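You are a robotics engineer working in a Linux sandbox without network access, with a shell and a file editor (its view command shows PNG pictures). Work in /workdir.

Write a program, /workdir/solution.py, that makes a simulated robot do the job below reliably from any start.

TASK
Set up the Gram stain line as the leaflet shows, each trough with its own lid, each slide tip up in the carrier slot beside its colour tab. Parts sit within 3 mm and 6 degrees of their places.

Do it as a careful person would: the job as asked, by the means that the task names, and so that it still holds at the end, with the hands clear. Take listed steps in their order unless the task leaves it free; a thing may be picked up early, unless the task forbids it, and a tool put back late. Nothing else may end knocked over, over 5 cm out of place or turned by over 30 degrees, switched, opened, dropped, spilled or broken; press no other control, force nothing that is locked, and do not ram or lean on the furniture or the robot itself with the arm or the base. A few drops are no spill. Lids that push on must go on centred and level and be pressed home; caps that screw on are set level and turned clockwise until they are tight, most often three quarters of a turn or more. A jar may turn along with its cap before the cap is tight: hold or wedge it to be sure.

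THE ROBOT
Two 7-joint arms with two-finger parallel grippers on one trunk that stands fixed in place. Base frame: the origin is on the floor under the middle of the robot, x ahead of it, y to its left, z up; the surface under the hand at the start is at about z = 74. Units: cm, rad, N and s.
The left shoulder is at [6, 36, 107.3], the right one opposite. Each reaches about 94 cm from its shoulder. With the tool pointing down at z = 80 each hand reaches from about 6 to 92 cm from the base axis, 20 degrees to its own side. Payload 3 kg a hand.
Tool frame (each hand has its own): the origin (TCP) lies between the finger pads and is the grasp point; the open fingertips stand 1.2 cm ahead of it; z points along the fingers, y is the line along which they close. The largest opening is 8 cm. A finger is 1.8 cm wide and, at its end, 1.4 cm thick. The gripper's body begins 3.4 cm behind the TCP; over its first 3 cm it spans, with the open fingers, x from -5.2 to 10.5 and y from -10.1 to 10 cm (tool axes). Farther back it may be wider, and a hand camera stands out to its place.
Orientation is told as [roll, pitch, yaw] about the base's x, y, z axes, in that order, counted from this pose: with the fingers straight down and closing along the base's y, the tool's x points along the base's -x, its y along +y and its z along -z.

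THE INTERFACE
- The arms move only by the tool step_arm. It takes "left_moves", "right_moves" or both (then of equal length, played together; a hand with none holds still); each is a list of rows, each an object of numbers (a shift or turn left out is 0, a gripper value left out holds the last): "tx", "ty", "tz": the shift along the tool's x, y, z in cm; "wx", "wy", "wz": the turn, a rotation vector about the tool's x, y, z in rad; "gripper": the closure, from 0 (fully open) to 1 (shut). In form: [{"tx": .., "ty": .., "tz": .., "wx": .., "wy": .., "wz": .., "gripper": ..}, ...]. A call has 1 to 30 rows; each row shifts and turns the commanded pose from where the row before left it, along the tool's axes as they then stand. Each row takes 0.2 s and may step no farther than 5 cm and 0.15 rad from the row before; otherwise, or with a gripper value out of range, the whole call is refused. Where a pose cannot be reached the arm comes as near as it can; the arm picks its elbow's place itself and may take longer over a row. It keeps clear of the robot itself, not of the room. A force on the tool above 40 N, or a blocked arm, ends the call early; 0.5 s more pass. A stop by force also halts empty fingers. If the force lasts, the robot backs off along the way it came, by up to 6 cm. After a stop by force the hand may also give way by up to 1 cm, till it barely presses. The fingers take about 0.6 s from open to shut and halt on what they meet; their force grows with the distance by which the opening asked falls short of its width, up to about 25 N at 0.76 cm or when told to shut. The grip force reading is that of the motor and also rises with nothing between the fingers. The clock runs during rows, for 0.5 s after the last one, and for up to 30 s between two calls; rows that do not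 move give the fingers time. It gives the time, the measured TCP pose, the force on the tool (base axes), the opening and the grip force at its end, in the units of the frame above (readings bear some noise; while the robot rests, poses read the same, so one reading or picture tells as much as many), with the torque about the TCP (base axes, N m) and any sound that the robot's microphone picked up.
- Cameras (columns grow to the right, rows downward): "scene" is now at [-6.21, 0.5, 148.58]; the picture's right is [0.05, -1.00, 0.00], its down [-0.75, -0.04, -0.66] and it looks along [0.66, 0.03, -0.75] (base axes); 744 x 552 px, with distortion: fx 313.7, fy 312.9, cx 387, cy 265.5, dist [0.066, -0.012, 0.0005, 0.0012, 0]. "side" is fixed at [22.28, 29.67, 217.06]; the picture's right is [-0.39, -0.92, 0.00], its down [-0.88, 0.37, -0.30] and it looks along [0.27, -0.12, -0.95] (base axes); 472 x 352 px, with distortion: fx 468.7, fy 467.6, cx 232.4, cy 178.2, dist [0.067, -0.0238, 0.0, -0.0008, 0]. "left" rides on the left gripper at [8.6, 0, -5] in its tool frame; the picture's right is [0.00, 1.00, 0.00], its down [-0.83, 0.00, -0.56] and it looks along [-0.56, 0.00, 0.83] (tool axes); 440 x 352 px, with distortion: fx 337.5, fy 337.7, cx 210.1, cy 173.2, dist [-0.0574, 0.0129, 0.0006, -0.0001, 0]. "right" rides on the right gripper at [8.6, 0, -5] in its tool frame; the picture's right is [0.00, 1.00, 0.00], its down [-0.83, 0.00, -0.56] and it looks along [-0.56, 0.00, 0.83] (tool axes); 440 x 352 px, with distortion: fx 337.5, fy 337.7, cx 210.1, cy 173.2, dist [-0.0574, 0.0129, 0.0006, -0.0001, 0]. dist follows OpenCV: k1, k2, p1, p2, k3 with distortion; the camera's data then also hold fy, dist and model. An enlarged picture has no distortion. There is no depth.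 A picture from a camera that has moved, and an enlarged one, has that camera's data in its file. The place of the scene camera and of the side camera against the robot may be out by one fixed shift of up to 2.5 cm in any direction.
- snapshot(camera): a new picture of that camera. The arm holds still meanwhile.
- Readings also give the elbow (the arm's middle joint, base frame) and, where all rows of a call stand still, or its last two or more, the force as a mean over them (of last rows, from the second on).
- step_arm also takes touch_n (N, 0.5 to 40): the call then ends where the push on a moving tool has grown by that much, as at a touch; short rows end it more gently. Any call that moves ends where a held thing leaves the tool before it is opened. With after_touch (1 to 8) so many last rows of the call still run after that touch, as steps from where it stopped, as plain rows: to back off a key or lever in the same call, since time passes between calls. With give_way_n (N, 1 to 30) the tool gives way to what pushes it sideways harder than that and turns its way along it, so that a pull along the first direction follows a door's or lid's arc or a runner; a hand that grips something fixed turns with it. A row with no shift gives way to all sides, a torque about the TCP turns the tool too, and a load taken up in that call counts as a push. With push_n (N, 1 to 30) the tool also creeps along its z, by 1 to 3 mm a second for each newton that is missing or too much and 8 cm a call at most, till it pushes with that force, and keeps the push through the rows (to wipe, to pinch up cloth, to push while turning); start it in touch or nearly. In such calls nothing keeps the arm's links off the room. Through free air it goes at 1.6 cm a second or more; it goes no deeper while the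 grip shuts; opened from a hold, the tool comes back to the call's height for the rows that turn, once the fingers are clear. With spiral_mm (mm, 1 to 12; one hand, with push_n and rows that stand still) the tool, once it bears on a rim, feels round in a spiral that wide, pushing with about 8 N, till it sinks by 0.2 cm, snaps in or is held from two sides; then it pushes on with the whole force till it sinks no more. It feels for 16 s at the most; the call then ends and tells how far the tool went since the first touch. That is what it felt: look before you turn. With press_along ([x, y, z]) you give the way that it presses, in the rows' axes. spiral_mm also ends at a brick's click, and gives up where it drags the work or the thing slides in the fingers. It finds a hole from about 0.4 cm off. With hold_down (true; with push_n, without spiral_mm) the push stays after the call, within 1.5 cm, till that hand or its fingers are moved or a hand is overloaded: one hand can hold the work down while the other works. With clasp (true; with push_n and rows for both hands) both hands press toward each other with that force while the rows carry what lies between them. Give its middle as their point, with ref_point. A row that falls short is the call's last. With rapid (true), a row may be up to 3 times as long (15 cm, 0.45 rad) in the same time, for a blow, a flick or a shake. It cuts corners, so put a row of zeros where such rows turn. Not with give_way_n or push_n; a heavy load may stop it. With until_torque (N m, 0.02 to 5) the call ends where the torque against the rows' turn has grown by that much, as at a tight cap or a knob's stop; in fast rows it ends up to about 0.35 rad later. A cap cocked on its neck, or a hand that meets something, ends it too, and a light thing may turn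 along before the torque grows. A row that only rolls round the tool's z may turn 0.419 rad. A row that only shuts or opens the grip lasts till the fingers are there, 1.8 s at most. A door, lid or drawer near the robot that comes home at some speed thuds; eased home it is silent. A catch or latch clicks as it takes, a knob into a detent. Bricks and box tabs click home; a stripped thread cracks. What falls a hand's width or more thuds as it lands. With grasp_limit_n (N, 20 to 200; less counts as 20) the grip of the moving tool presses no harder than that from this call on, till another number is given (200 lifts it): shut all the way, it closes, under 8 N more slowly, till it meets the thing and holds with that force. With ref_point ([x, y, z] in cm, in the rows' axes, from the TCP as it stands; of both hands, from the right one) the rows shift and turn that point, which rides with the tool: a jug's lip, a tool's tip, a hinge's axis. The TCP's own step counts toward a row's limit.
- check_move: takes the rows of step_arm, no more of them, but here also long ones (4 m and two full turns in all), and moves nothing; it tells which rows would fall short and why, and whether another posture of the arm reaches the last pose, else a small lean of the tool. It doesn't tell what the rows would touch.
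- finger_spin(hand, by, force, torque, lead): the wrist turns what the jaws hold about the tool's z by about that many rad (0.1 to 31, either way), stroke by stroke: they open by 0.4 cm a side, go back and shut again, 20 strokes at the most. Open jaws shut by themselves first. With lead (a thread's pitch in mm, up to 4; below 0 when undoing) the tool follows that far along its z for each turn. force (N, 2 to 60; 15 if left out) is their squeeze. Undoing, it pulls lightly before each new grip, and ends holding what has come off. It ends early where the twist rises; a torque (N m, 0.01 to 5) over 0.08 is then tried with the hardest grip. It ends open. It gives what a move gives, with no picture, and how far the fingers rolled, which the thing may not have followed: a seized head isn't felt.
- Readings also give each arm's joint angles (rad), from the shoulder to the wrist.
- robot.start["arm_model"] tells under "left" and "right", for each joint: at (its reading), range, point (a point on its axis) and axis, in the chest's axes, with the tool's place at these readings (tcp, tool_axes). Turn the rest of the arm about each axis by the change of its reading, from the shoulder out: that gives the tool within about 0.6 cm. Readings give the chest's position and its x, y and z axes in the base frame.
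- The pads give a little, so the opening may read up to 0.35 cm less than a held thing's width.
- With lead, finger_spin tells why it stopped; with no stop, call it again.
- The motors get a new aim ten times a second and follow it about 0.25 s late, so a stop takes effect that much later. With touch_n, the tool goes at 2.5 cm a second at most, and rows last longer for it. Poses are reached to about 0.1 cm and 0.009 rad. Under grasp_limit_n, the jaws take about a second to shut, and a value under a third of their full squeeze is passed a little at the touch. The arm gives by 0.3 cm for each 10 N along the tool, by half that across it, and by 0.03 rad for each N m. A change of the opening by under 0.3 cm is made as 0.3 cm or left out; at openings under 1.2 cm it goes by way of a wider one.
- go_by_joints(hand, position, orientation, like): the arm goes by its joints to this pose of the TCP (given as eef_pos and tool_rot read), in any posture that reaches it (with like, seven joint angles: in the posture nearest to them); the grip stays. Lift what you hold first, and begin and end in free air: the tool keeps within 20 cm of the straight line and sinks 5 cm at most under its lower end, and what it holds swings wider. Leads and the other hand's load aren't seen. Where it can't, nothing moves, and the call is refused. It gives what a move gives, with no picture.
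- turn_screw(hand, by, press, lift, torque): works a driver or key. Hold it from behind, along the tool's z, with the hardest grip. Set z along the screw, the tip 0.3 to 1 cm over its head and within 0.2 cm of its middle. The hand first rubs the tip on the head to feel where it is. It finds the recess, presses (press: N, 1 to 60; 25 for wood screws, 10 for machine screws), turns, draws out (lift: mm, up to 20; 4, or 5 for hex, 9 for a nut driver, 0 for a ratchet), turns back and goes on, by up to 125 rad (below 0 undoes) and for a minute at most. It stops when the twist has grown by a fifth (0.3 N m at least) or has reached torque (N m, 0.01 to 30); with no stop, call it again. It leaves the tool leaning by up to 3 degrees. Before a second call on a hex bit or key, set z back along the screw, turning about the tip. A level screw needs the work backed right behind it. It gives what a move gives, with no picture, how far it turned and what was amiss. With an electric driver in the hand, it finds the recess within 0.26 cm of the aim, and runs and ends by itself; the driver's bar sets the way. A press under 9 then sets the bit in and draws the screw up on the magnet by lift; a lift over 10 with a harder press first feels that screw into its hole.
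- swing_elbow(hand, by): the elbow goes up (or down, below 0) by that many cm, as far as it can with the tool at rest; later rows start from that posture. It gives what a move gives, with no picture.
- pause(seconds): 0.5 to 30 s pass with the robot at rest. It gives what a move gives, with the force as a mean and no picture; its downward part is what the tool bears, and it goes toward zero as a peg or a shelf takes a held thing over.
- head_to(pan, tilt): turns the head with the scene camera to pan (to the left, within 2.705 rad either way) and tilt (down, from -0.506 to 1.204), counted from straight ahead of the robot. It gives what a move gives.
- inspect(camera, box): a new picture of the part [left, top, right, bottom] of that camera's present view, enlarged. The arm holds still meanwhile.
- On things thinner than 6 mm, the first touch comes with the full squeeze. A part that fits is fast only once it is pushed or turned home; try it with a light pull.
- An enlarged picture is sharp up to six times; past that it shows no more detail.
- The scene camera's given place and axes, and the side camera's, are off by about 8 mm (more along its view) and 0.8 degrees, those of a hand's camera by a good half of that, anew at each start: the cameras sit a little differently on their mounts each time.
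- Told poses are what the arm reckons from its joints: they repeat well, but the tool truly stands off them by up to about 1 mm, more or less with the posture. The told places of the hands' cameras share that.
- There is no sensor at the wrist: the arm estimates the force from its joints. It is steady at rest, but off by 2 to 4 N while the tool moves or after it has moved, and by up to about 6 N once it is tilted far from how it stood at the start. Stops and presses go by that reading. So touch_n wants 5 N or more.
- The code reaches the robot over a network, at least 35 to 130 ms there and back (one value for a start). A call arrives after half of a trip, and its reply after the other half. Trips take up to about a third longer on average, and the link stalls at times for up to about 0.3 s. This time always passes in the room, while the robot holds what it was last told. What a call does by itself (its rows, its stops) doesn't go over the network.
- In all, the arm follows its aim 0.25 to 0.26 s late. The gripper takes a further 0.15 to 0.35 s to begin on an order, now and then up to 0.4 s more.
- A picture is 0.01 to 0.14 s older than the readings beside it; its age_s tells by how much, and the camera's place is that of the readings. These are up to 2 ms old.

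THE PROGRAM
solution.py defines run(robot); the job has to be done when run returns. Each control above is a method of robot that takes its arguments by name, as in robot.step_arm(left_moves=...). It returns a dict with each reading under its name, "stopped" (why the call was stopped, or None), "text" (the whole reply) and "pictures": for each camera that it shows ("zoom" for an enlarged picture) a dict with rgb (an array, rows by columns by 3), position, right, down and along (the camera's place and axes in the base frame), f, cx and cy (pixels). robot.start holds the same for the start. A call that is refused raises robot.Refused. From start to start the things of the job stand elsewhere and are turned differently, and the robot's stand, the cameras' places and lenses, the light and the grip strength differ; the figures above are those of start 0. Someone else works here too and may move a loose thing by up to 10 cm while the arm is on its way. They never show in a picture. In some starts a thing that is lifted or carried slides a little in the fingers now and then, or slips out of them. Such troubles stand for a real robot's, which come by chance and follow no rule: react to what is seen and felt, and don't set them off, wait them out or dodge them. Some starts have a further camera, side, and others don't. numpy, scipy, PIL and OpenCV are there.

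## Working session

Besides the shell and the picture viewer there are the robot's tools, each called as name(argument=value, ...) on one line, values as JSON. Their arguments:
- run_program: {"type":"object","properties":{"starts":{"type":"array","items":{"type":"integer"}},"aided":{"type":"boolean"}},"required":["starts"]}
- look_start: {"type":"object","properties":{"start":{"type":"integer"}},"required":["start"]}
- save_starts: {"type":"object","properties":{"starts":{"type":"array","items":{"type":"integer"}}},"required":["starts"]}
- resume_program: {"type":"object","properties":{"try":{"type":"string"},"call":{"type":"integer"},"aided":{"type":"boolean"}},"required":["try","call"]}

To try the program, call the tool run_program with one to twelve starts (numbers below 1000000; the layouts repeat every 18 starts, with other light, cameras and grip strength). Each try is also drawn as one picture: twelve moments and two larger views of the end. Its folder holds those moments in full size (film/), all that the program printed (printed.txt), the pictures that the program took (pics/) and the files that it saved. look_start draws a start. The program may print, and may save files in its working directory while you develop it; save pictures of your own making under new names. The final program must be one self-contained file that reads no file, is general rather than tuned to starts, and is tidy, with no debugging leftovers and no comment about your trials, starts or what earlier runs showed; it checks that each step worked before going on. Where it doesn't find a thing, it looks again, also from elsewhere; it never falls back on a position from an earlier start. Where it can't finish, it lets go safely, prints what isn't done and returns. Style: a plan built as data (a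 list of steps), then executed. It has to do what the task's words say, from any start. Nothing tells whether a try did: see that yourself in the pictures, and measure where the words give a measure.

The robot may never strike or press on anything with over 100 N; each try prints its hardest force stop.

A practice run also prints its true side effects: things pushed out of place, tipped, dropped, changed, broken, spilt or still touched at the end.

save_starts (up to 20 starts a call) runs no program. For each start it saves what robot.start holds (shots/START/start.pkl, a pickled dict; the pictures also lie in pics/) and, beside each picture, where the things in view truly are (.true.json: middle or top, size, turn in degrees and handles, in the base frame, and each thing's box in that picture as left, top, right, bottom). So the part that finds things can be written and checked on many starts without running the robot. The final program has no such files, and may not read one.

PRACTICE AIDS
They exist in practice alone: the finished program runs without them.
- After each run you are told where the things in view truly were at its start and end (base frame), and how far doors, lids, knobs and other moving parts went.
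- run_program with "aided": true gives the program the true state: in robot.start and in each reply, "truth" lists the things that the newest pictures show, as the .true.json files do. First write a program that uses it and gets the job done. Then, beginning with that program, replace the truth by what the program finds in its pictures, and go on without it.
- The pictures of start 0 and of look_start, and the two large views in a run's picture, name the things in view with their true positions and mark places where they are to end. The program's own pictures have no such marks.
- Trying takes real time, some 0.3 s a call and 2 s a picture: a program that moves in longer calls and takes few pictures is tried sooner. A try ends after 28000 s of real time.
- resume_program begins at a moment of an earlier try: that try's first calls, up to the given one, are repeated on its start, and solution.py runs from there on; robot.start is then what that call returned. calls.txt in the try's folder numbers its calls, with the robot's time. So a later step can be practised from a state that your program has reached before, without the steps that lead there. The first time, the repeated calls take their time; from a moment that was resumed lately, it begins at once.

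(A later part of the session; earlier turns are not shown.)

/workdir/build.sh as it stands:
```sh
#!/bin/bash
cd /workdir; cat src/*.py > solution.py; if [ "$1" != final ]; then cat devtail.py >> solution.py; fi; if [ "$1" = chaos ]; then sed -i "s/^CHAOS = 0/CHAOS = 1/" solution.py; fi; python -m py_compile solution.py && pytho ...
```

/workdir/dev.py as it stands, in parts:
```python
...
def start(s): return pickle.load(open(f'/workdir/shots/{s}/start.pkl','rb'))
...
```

View /workdir/runs/042_start116/film.png

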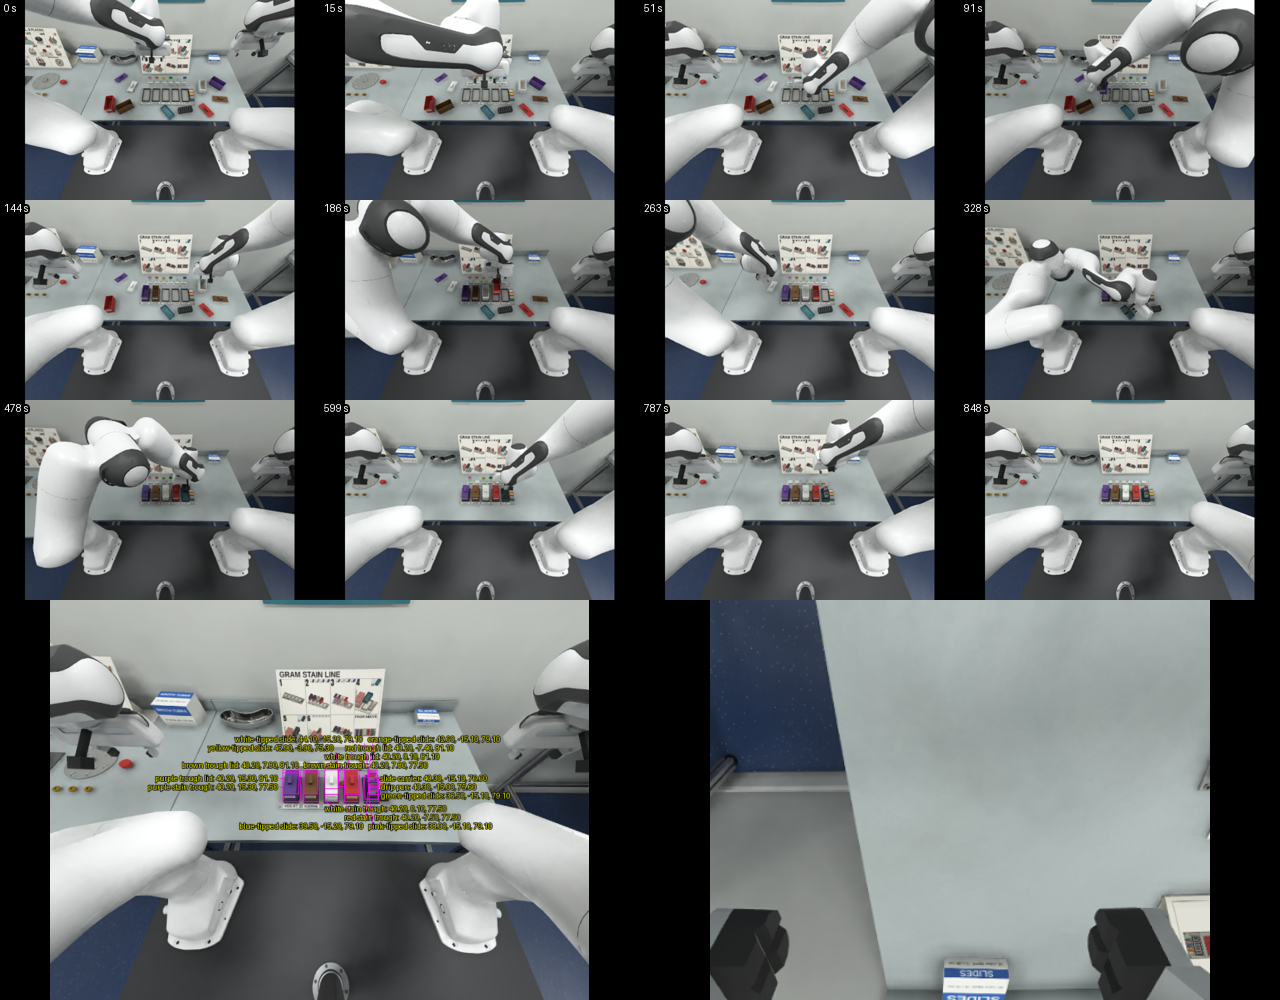

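```bash
cd /workdir; ls runs/042_start116 runs/042_start116/film; ls runs/042_start116/pics | tail -75 | tr '\n' ' '; grep -n -i "left the tool\|slip" runs/042_start116/calls.txt | head; sed -n 225,262p runs/042_start116/calls.txt | cut -c1-160
```

```text
runs/042_start116:
calls.txt
film
film.png
pics
printed.txt
solution.py

runs/042_start116/film:
00_0s.png
01_15s.png
02_51s.png
03_91s.png
04_144s.png
05_186s.png
06_263s.png
07_328s.png
08_478s.png
09_599s.png
10_787s.png
11_848s.png
375_right.png 378_right.json 378_right.png 381_right.json 381_right.png 384_right.json 384_right.png 389_right.json 389_right.png 392_right.json 392_right.png 394_right.json 394_right.png 396_right.json 396_right.png 400_right.json 400_right.png 404_right.json 404_right.png 407_right.json 407_right.png 410_right.json 410_right.png 412_right.json 412_right.png 416_right.json 416_right.png 420_right.json 420_right.png 423_right.json 423_right.png 425_right.json 425_right.png 427_right.json 427_right.png 431_right.json 431_right.png 435_zoom.json 435_zoom.png 438_right.json 438_right.png 441_right.json 441_right.png 444_right.json 444_right.png 447_right.json 447_right.png 451_right.json 451_right.png 454_right.json 454_right.png 457_right.json 457_right.png 461_right.json 461_right.png 463_zoom.json 463_zoom.png 466_right.json 466_right.png 469_right.json 469_right.png 472_right.json 472_right.png 476_right.json 476_right.png 481_right.json 481_right.png 485_right.json 485_right.png 488_right.json 488_right.png 491_right.json 491_right.png 493_zoom.json 493_zoom.png 225 401.6 s snapshot
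226 403.1 s step_arm
227 403.1 s snapshot
228 407.0 s step_arm
229 424.0 s step_arm
230 424.1 s snapshot
231 426.0 s step_arm
232 426.1 s snapshot
233 428.9 s step_arm
234 428.9 s snapshot
235 433.4 s step_arm
236 450.5 s step_arm
237 450.6 s snapshot
238 453.4 s step_arm
239 453.5 s snapshot
240 456.4 s step_arm
241 456.5 s snapshot
242 461.3 s step_arm
243 478.5 s step_arm
244 478.6 s snapshot
245 480.7 s step_arm
246 482.7 s step_arm
247 482.8 s snapshot
248 489.2 s step_arm
249 490.7 s swing_elbow
250 490.8 s check_move
251 493.8 s step_arm
252 493.9 s snapshot
253 494.0 s check_move
254 497.5 s step_arm
255 497.6 s snapshot
256 497.7 s check_move
257 501.3 s step_arm
258 501.4 s snapshot
259 501.5 s check_move
260 504.9 s step_arm
261 505.0 s snapshot
262 535.1 s check_move
```

```bash
cd /workdir; ls runs/042_start116/pics/*.png | sed 's/.*\///' | tail -62 | tr '\n' ' '; cat > tmp/mm.py <<'E'
import sys,glob
from PIL import Image, ImageDraw
run,scale=sys.argv[1],float(sys.argv[2]); ims=[]
for n in sys.argv[3:]:
    f=glob.glob('/workdir/runs/%s/pics/%03d_*.png'%(run,int(n)))[0]; I=Image.open(f).convert('RGB')
    if 'zoom' not in f and 'scene' not in f: I=I.rotate(180)
    I.thumbnail((440,352)); I=I.resize((int(I.width*scale),int(I.height*scale)),Image.LANCZOS); ImageDraw.Draw(I).text((2,2),n,fill=(255,255,0)); ims.append(I)
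w,h=int(440*scale),int(352*scale); c=min(len(ims),max(1,1400//w)); M=Image.new('RGB',(c*w,((len(ims)-1)//c+1)*h))
for i,I in enumerate(ims): M.paste(I,((i%c)*w,(i//c)*h))
M.save('/workdir/tmp/m0.png')
E
./py tmp/mm.py 042_start116 0.75 363 367 369 372 375 378 381 384 389 392 438 441 2>&1 | tail -1
```

```text
293_right.png 296_right.png 300_right.png 305_right.png 308_right.png 310_right.png 312_right.png 316_right.png 320_right.png 324_right.png 326_right.png 328_right.png 332_right.png 336_right.png 339_right.png 341_right.png 344_right.png 348_right.png 352_right.png 355_right.png 361_right.png 364_right.png 368_right.png 371_right.png 375_right.png 378_right.png 381_right.png 384_right.png 389_right.png 392_right.png 394_right.png 396_right.png 400_right.png 404_right.png 407_right.png 410_right.png 412_right.png 416_right.png 420_right.png 423_right.png 425_right.png 427_right.png 431_right.png 435_zoom.png 438_right.png 441_right.png 444_right.png 447_right.png 451_right.png 454_right.png 457_right.png 461_right.png 463_zoom.png 466_right.png 469_right.png 472_right.png 476_right.png 481_right.png 485_right.png 488_right.png 491_right.png 493_zoom.png IndexError: list index out of range
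```

```bash
cd /workdir; ./py tmp/mm.py 042_start116 0.75 316 320 324 326 328 332 336 339 341 344 348 352 355 361 364 368; sed -n 295,312p runs/042_start116/calls.txt | tr '\n' ';'
```

```text
295 586.1 s snapshot;296 590.5 s step_arm;297 591.9 s step_arm;298 592.0 s snapshot;299 596.0 s step_arm;300 596.1 s snapshot;301 599.1 s step_arm;302 599.2 s snapshot;303 605.0 s step_arm;304 606.2 s step_arm;305 608.2 s step_arm;306 608.3 s snapshot;307 609.8 s check_move;308 612.0 s step_arm;309 612.4 s check_move;310 612.5 s snapshot;311 616.8 s step_arm;312 618.2 s step_arm;
```

View /workdir/tmp/m0.png

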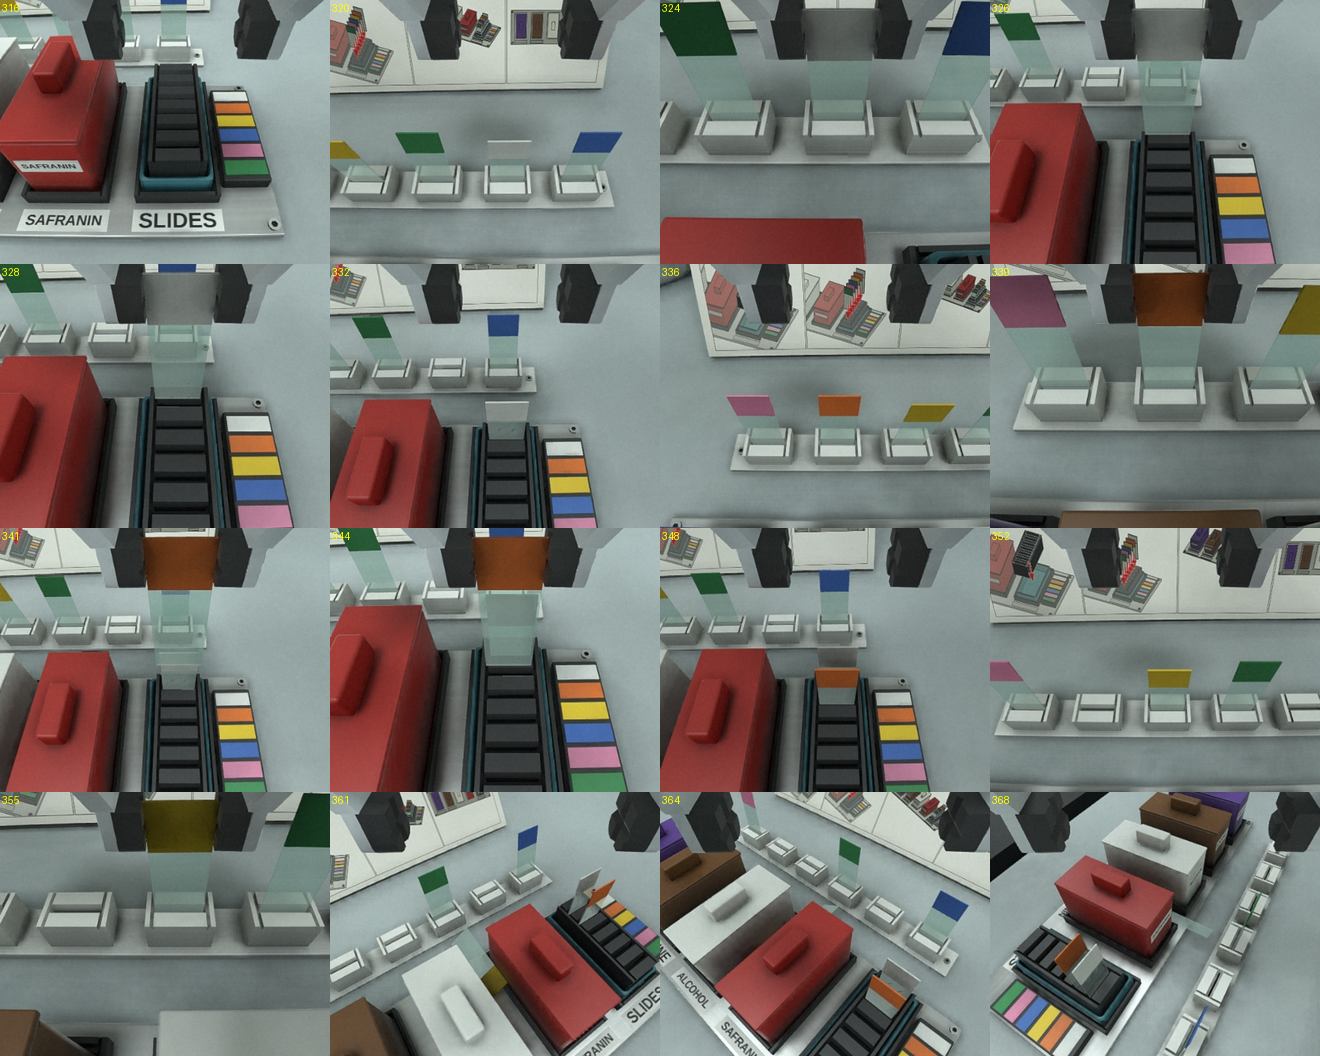

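```bash
cd /workdir; for d in runs/0{1[5-9],2*,3[0-2],39,42}_start*; do if [ -f $d/printed.txt ]; then s=$(grep -i "slipped" $d/printed.txt | cut -d: -f1 | tr '\n' ';'); [ -n "$s" ] && echo "$d $s"; fi; done; ls -d runs/0{1[5-9],2*,3[0-2],39,42}_start* | wc -l
```

```text
runs/017_start45 purple trough;black carrier;
runs/017_start46 purple lid;brown lid;
runs/017_start52 brown lid;
runs/017_start53 white trough;white trough;
runs/017_start54 purple trough;
runs/017_start55 teal drip pan;
runs/018_start52 purple trough;
runs/018_start61 red lid;
runs/021_start54 red trough;
runs/022_start45 red lid;
runs/023_start52 white trough;
runs/024_start72 brown trough;brown lid;
runs/025_start74 black carrier;
runs/025_start77 red trough;black carrier;
runs/025_start78 red trough;brown lid;
runs/030_start82 red lid;
runs/030_start83 black carrier;
runs/030_start88 red trough;
runs/030_start89 purple lid;brown lid;
runs/031_start94 red trough;
runs/031_start96 brown lid;
runs/032_start96 purple lid;
runs/039_start110 black carrier;
runs/039_start115 red trough;
runs/042_start116 yellow slide;
runs/042_start121 white trough;purple lid;
runs/042_start122 brown lid;
104
```

```bash
cd /workdir; sed -n 312,345p runs/042_start116/calls.txt | tr '\n' ';'; echo; for n in 352 355 361; do cat runs/042_start116/pics/${n}_right.json | head -c 400; echo; done; ./py tmp/mm.py 042_start116 1 371 375 378 381 384 438
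```

```text
312 618.2 s step_arm;313 618.2 s snapshot;314 621.3 s step_arm;315 622.3 s step_arm;316 624.3 s step_arm;317 624.4 s check_move;318 626.6 s step_arm;319 626.7 s snapshot;320 626.8 s check_move;321 630.2 s step_arm;322 630.3 s snapshot;323 630.4 s check_move;324 634.0 s step_arm;325 634.1 s snapshot;326 634.2 s check_move;327 637.7 s step_arm;328 637.8 s snapshot;329 640.8 s check_move;330 647.3 s step_arm;331 649.3 s step_arm;332 649.4 s snapshot;333 649.5 s check_move;334 652.9 s step_arm;335 653.0 s snapshot;336 653.1 s check_move;337 656.7 s step_arm;338 656.8 s snapshot;339 656.9 s check_move;340 660.3 s step_arm;341 660.4 s snapshot;342 663.9 s check_move;343 670.5 s step_arm;344 670.9 s check_move;345 671.0 s snapshot;
{"position": [43.66, 1.89, 94.93], "right": [-0.0025, 1.0, -0.0035], "down": [0.825, 0.004, 0.5652], "along": [0.5651, -0.0014, -0.825], "f": 337.5, "cx": 210.1, "cy": 173.2, "fy": 337.7, "dist": [-0.0574, 0.0129, 0.0006, -0.0001, 0], "model": "radial", "age_s": 0.095}
{"position": [43.37, 1.74, 86.72], "right": [-0.0061, 1.0, 0.0042], "down": [0.8101, 0.0025, 0.5863], "along": [0.5862, 0.007, -0.8101], "f": 337.5, "cx": 210.1, "cy": 173.2, "fy": 337.7, "dist": [-0.0574, 0.0129, 0.0006, -0.0001, 0], "model": "radial", "age_s": 0.092}
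{"position": [34.5, 0.36, 98.45], "right": [0.5625, 0.8268, 0.0021], "down": [0.6828, -0.4659, 0.5626], "along": [0.4662, -0.3151, -0.8266], "f": 337.5, "cx": 210.1, "cy": 173.2, "fy": 337.7, "dist": [-0.0574, 0.0129, 0.0006, -0.0001, 0], "model": "radial", "age_s": 0.111}
```

View /workdir/tmp/m0.png

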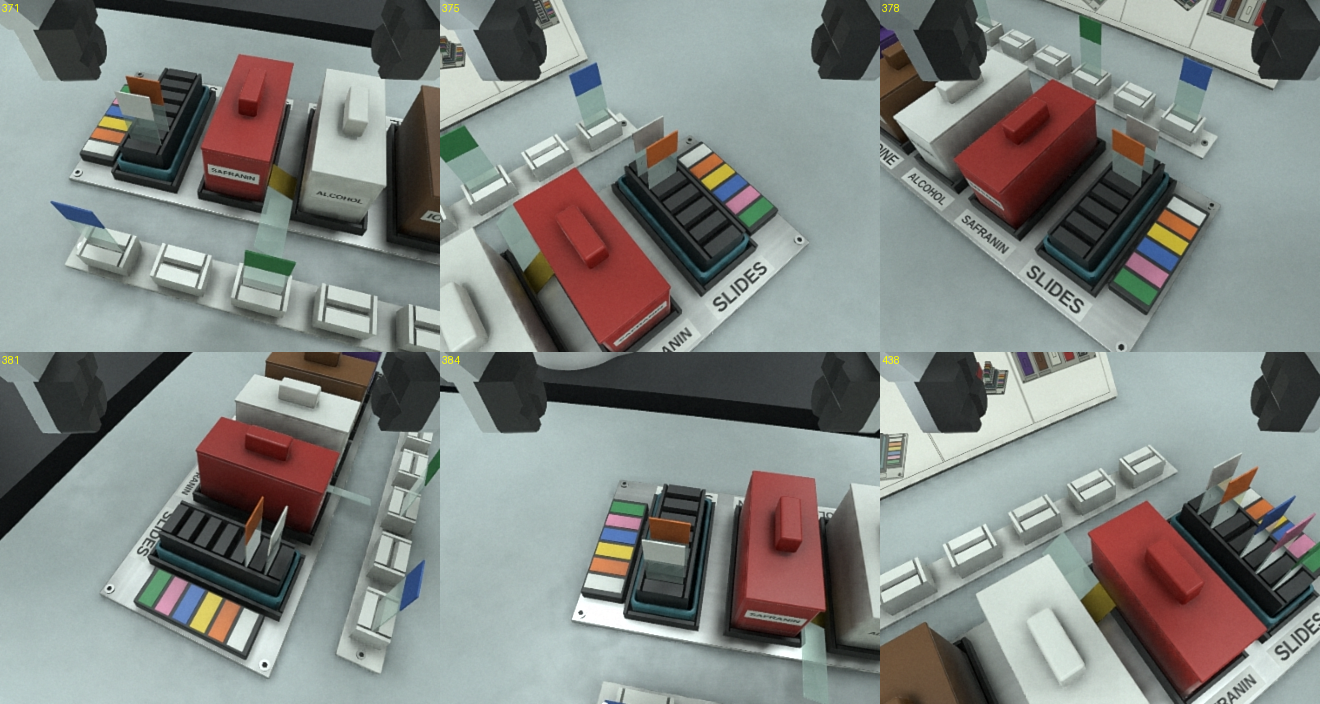

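```bash
cd /workdir; cat > solution.py <<'E'
import other_file_marker_none as _x
E
cat > solution.py <<'E'
def run(robot):
    print(robot.start["text"][:1500])
E
```

```text
(no output)
```

resume_program(try="042_start116", call=314, aided=true)

```text
start 116: the program ran to its end; ended at 621 s after 0 calls; force stops 0; side effects: none; picture: runs/043_start116/film.png
truly, at the start (base frame, cm): purple stain trough middle [50.4, -41.2, 77.0], turned -45.0 degrees; purple trough lid middle [58.2, 39.2, 75.3], turned 50.0 degrees; brown stain trough middle [28.6, 28.8, 77.0], turned 32.0 degrees; brown trough lid middle [37.1, -41.1, 75.3], turned -5.0 degrees; white stain trough middle [47.4, -28.8, 77.0], turned -98.0 degrees; white trough lid middle [48.8, 27.9, 75.3], turned -105.0 degrees; red stain trough middle [30.6, 39.7, 77.0], turned -80.0 degrees; red trough lid middle [27.8, -28.9, 75.3], turned 124.0 degrees; drip pan middle [25.7, -1.2, 75.1], turned -51.0 degrees; slide carrier middle [27.1, -13.8, 75.7], turned 10.0 degrees; green-tipped slide middle [52.5, -3.8, 78.6], turned -90.0 degrees; pink-tipped slide middle [52.5, 13.0, 78.6], turned -90.0 degrees; blue-tipped slide middle [52.5, -15.0, 78.6], turned -90.0 degrees; yellow-tipped slide middle [52.3, 1.8, 78.6], turned -90.0 degrees; orange-tipped slide middle [52.5, 7.4, 78.6], turned -90.0 degrees; white-tipped slide middle [52.3, -9.4, 78.6], turned -90.0 degrees
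truly, at the end (base frame, cm): purple stain trough middle [40.2, 15.3, 77.5], turned -90.0 degrees; purple trough lid middle [40.2, 15.3, 81.1], turned 90.0 degrees; brown stain trough middle [40.2, 7.8, 77.5], turned 90.0 degrees; brown trough lid middle [40.2, 7.8, 81.1], turned -90.0 degrees; white stain trough middle [40.2, 0.1, 77.5], turned -90.0 degrees; white trough lid middle [40.2, 0.1, 81.1], turned -90.0 degrees; red stain trough middle [40.2, -7.5, 77.5], turned -90.0 degrees; red trough lid middle [40.2, -7.4, 81.1], turned 90.0 degrees; drip pan middle [40.3, -15.0, 75.6], turned -90.0 degrees; slide carrier middle [40.2, -15.1, 76.6], turned 89.0 degrees; green-tipped slide middle [52.5, -3.8, 78.6], turned -90.0 degrees; pink-tipped slide middle [52.5, 13.0, 78.6], turned -90.0 degrees; blue-tipped slide middle [52.5, -15.0, 78.6], turned -90.0 degrees; yellow-tipped slide middle [45.9, -3.9, 75.3], turned -90.0 degrees; orange-tipped slide middle [42.4, -15.1, 79.1], turned -91.0 degrees; white-tipped slide middle [44.0, -15.1, 79.1], turned -90.0 degrees
clock: 621.3
left_eef_pos: [31.96, 49.87, 103.94]
left_tool_rot: [0.0, -0.003, 0.0]
left_force: [-0.1, 0.8, 0.6]
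left_moment: [0.04, 0.13, -0.19]
left_opening: 7.99
left_grip_force: 0.0
left_joint angles: [-0.234, -0.838, -0.255, 2.859, -0.209, 1.108, -0.312]
left_elbow: [-12.1, 33.79, 134.41]
right_eef_pos: [45.88, -7.54, 91.31]
right_tool_rot: [0.007, -0.002, 0.0]
right_force: [1.8, 0.0, -0.1]
right_moment: [0.25, 0.25, 0.0]
right_opening: 0.0
right_grip_force: 0.1
right_joint angles: [0.569, 0.082, 0.049, 2.429, 0.002, 0.625, 0.618]
right_elbow: [14.89, -29.79, 138.09]
right joints allow a turn about the tool's z of: [1.396, -4.189]
chest position: [-0.01, 0.01, 107.3]
chest axes: [[1.0, -0.0001, 0.0], [0.0001, 1.0, 0.0], [0.0, 0.0, 1.0]]
head pan, tilt: [0.016, 1.0]
stopped in row 10 (right hand): the held thing left the tool; the commanded pose is now the measured one
```

```bash
cd /workdir; ./build.sh final; md5sum solution.py
```

```text
6f6676d2a1606e0acbeba54588a9602c  solution.py
```

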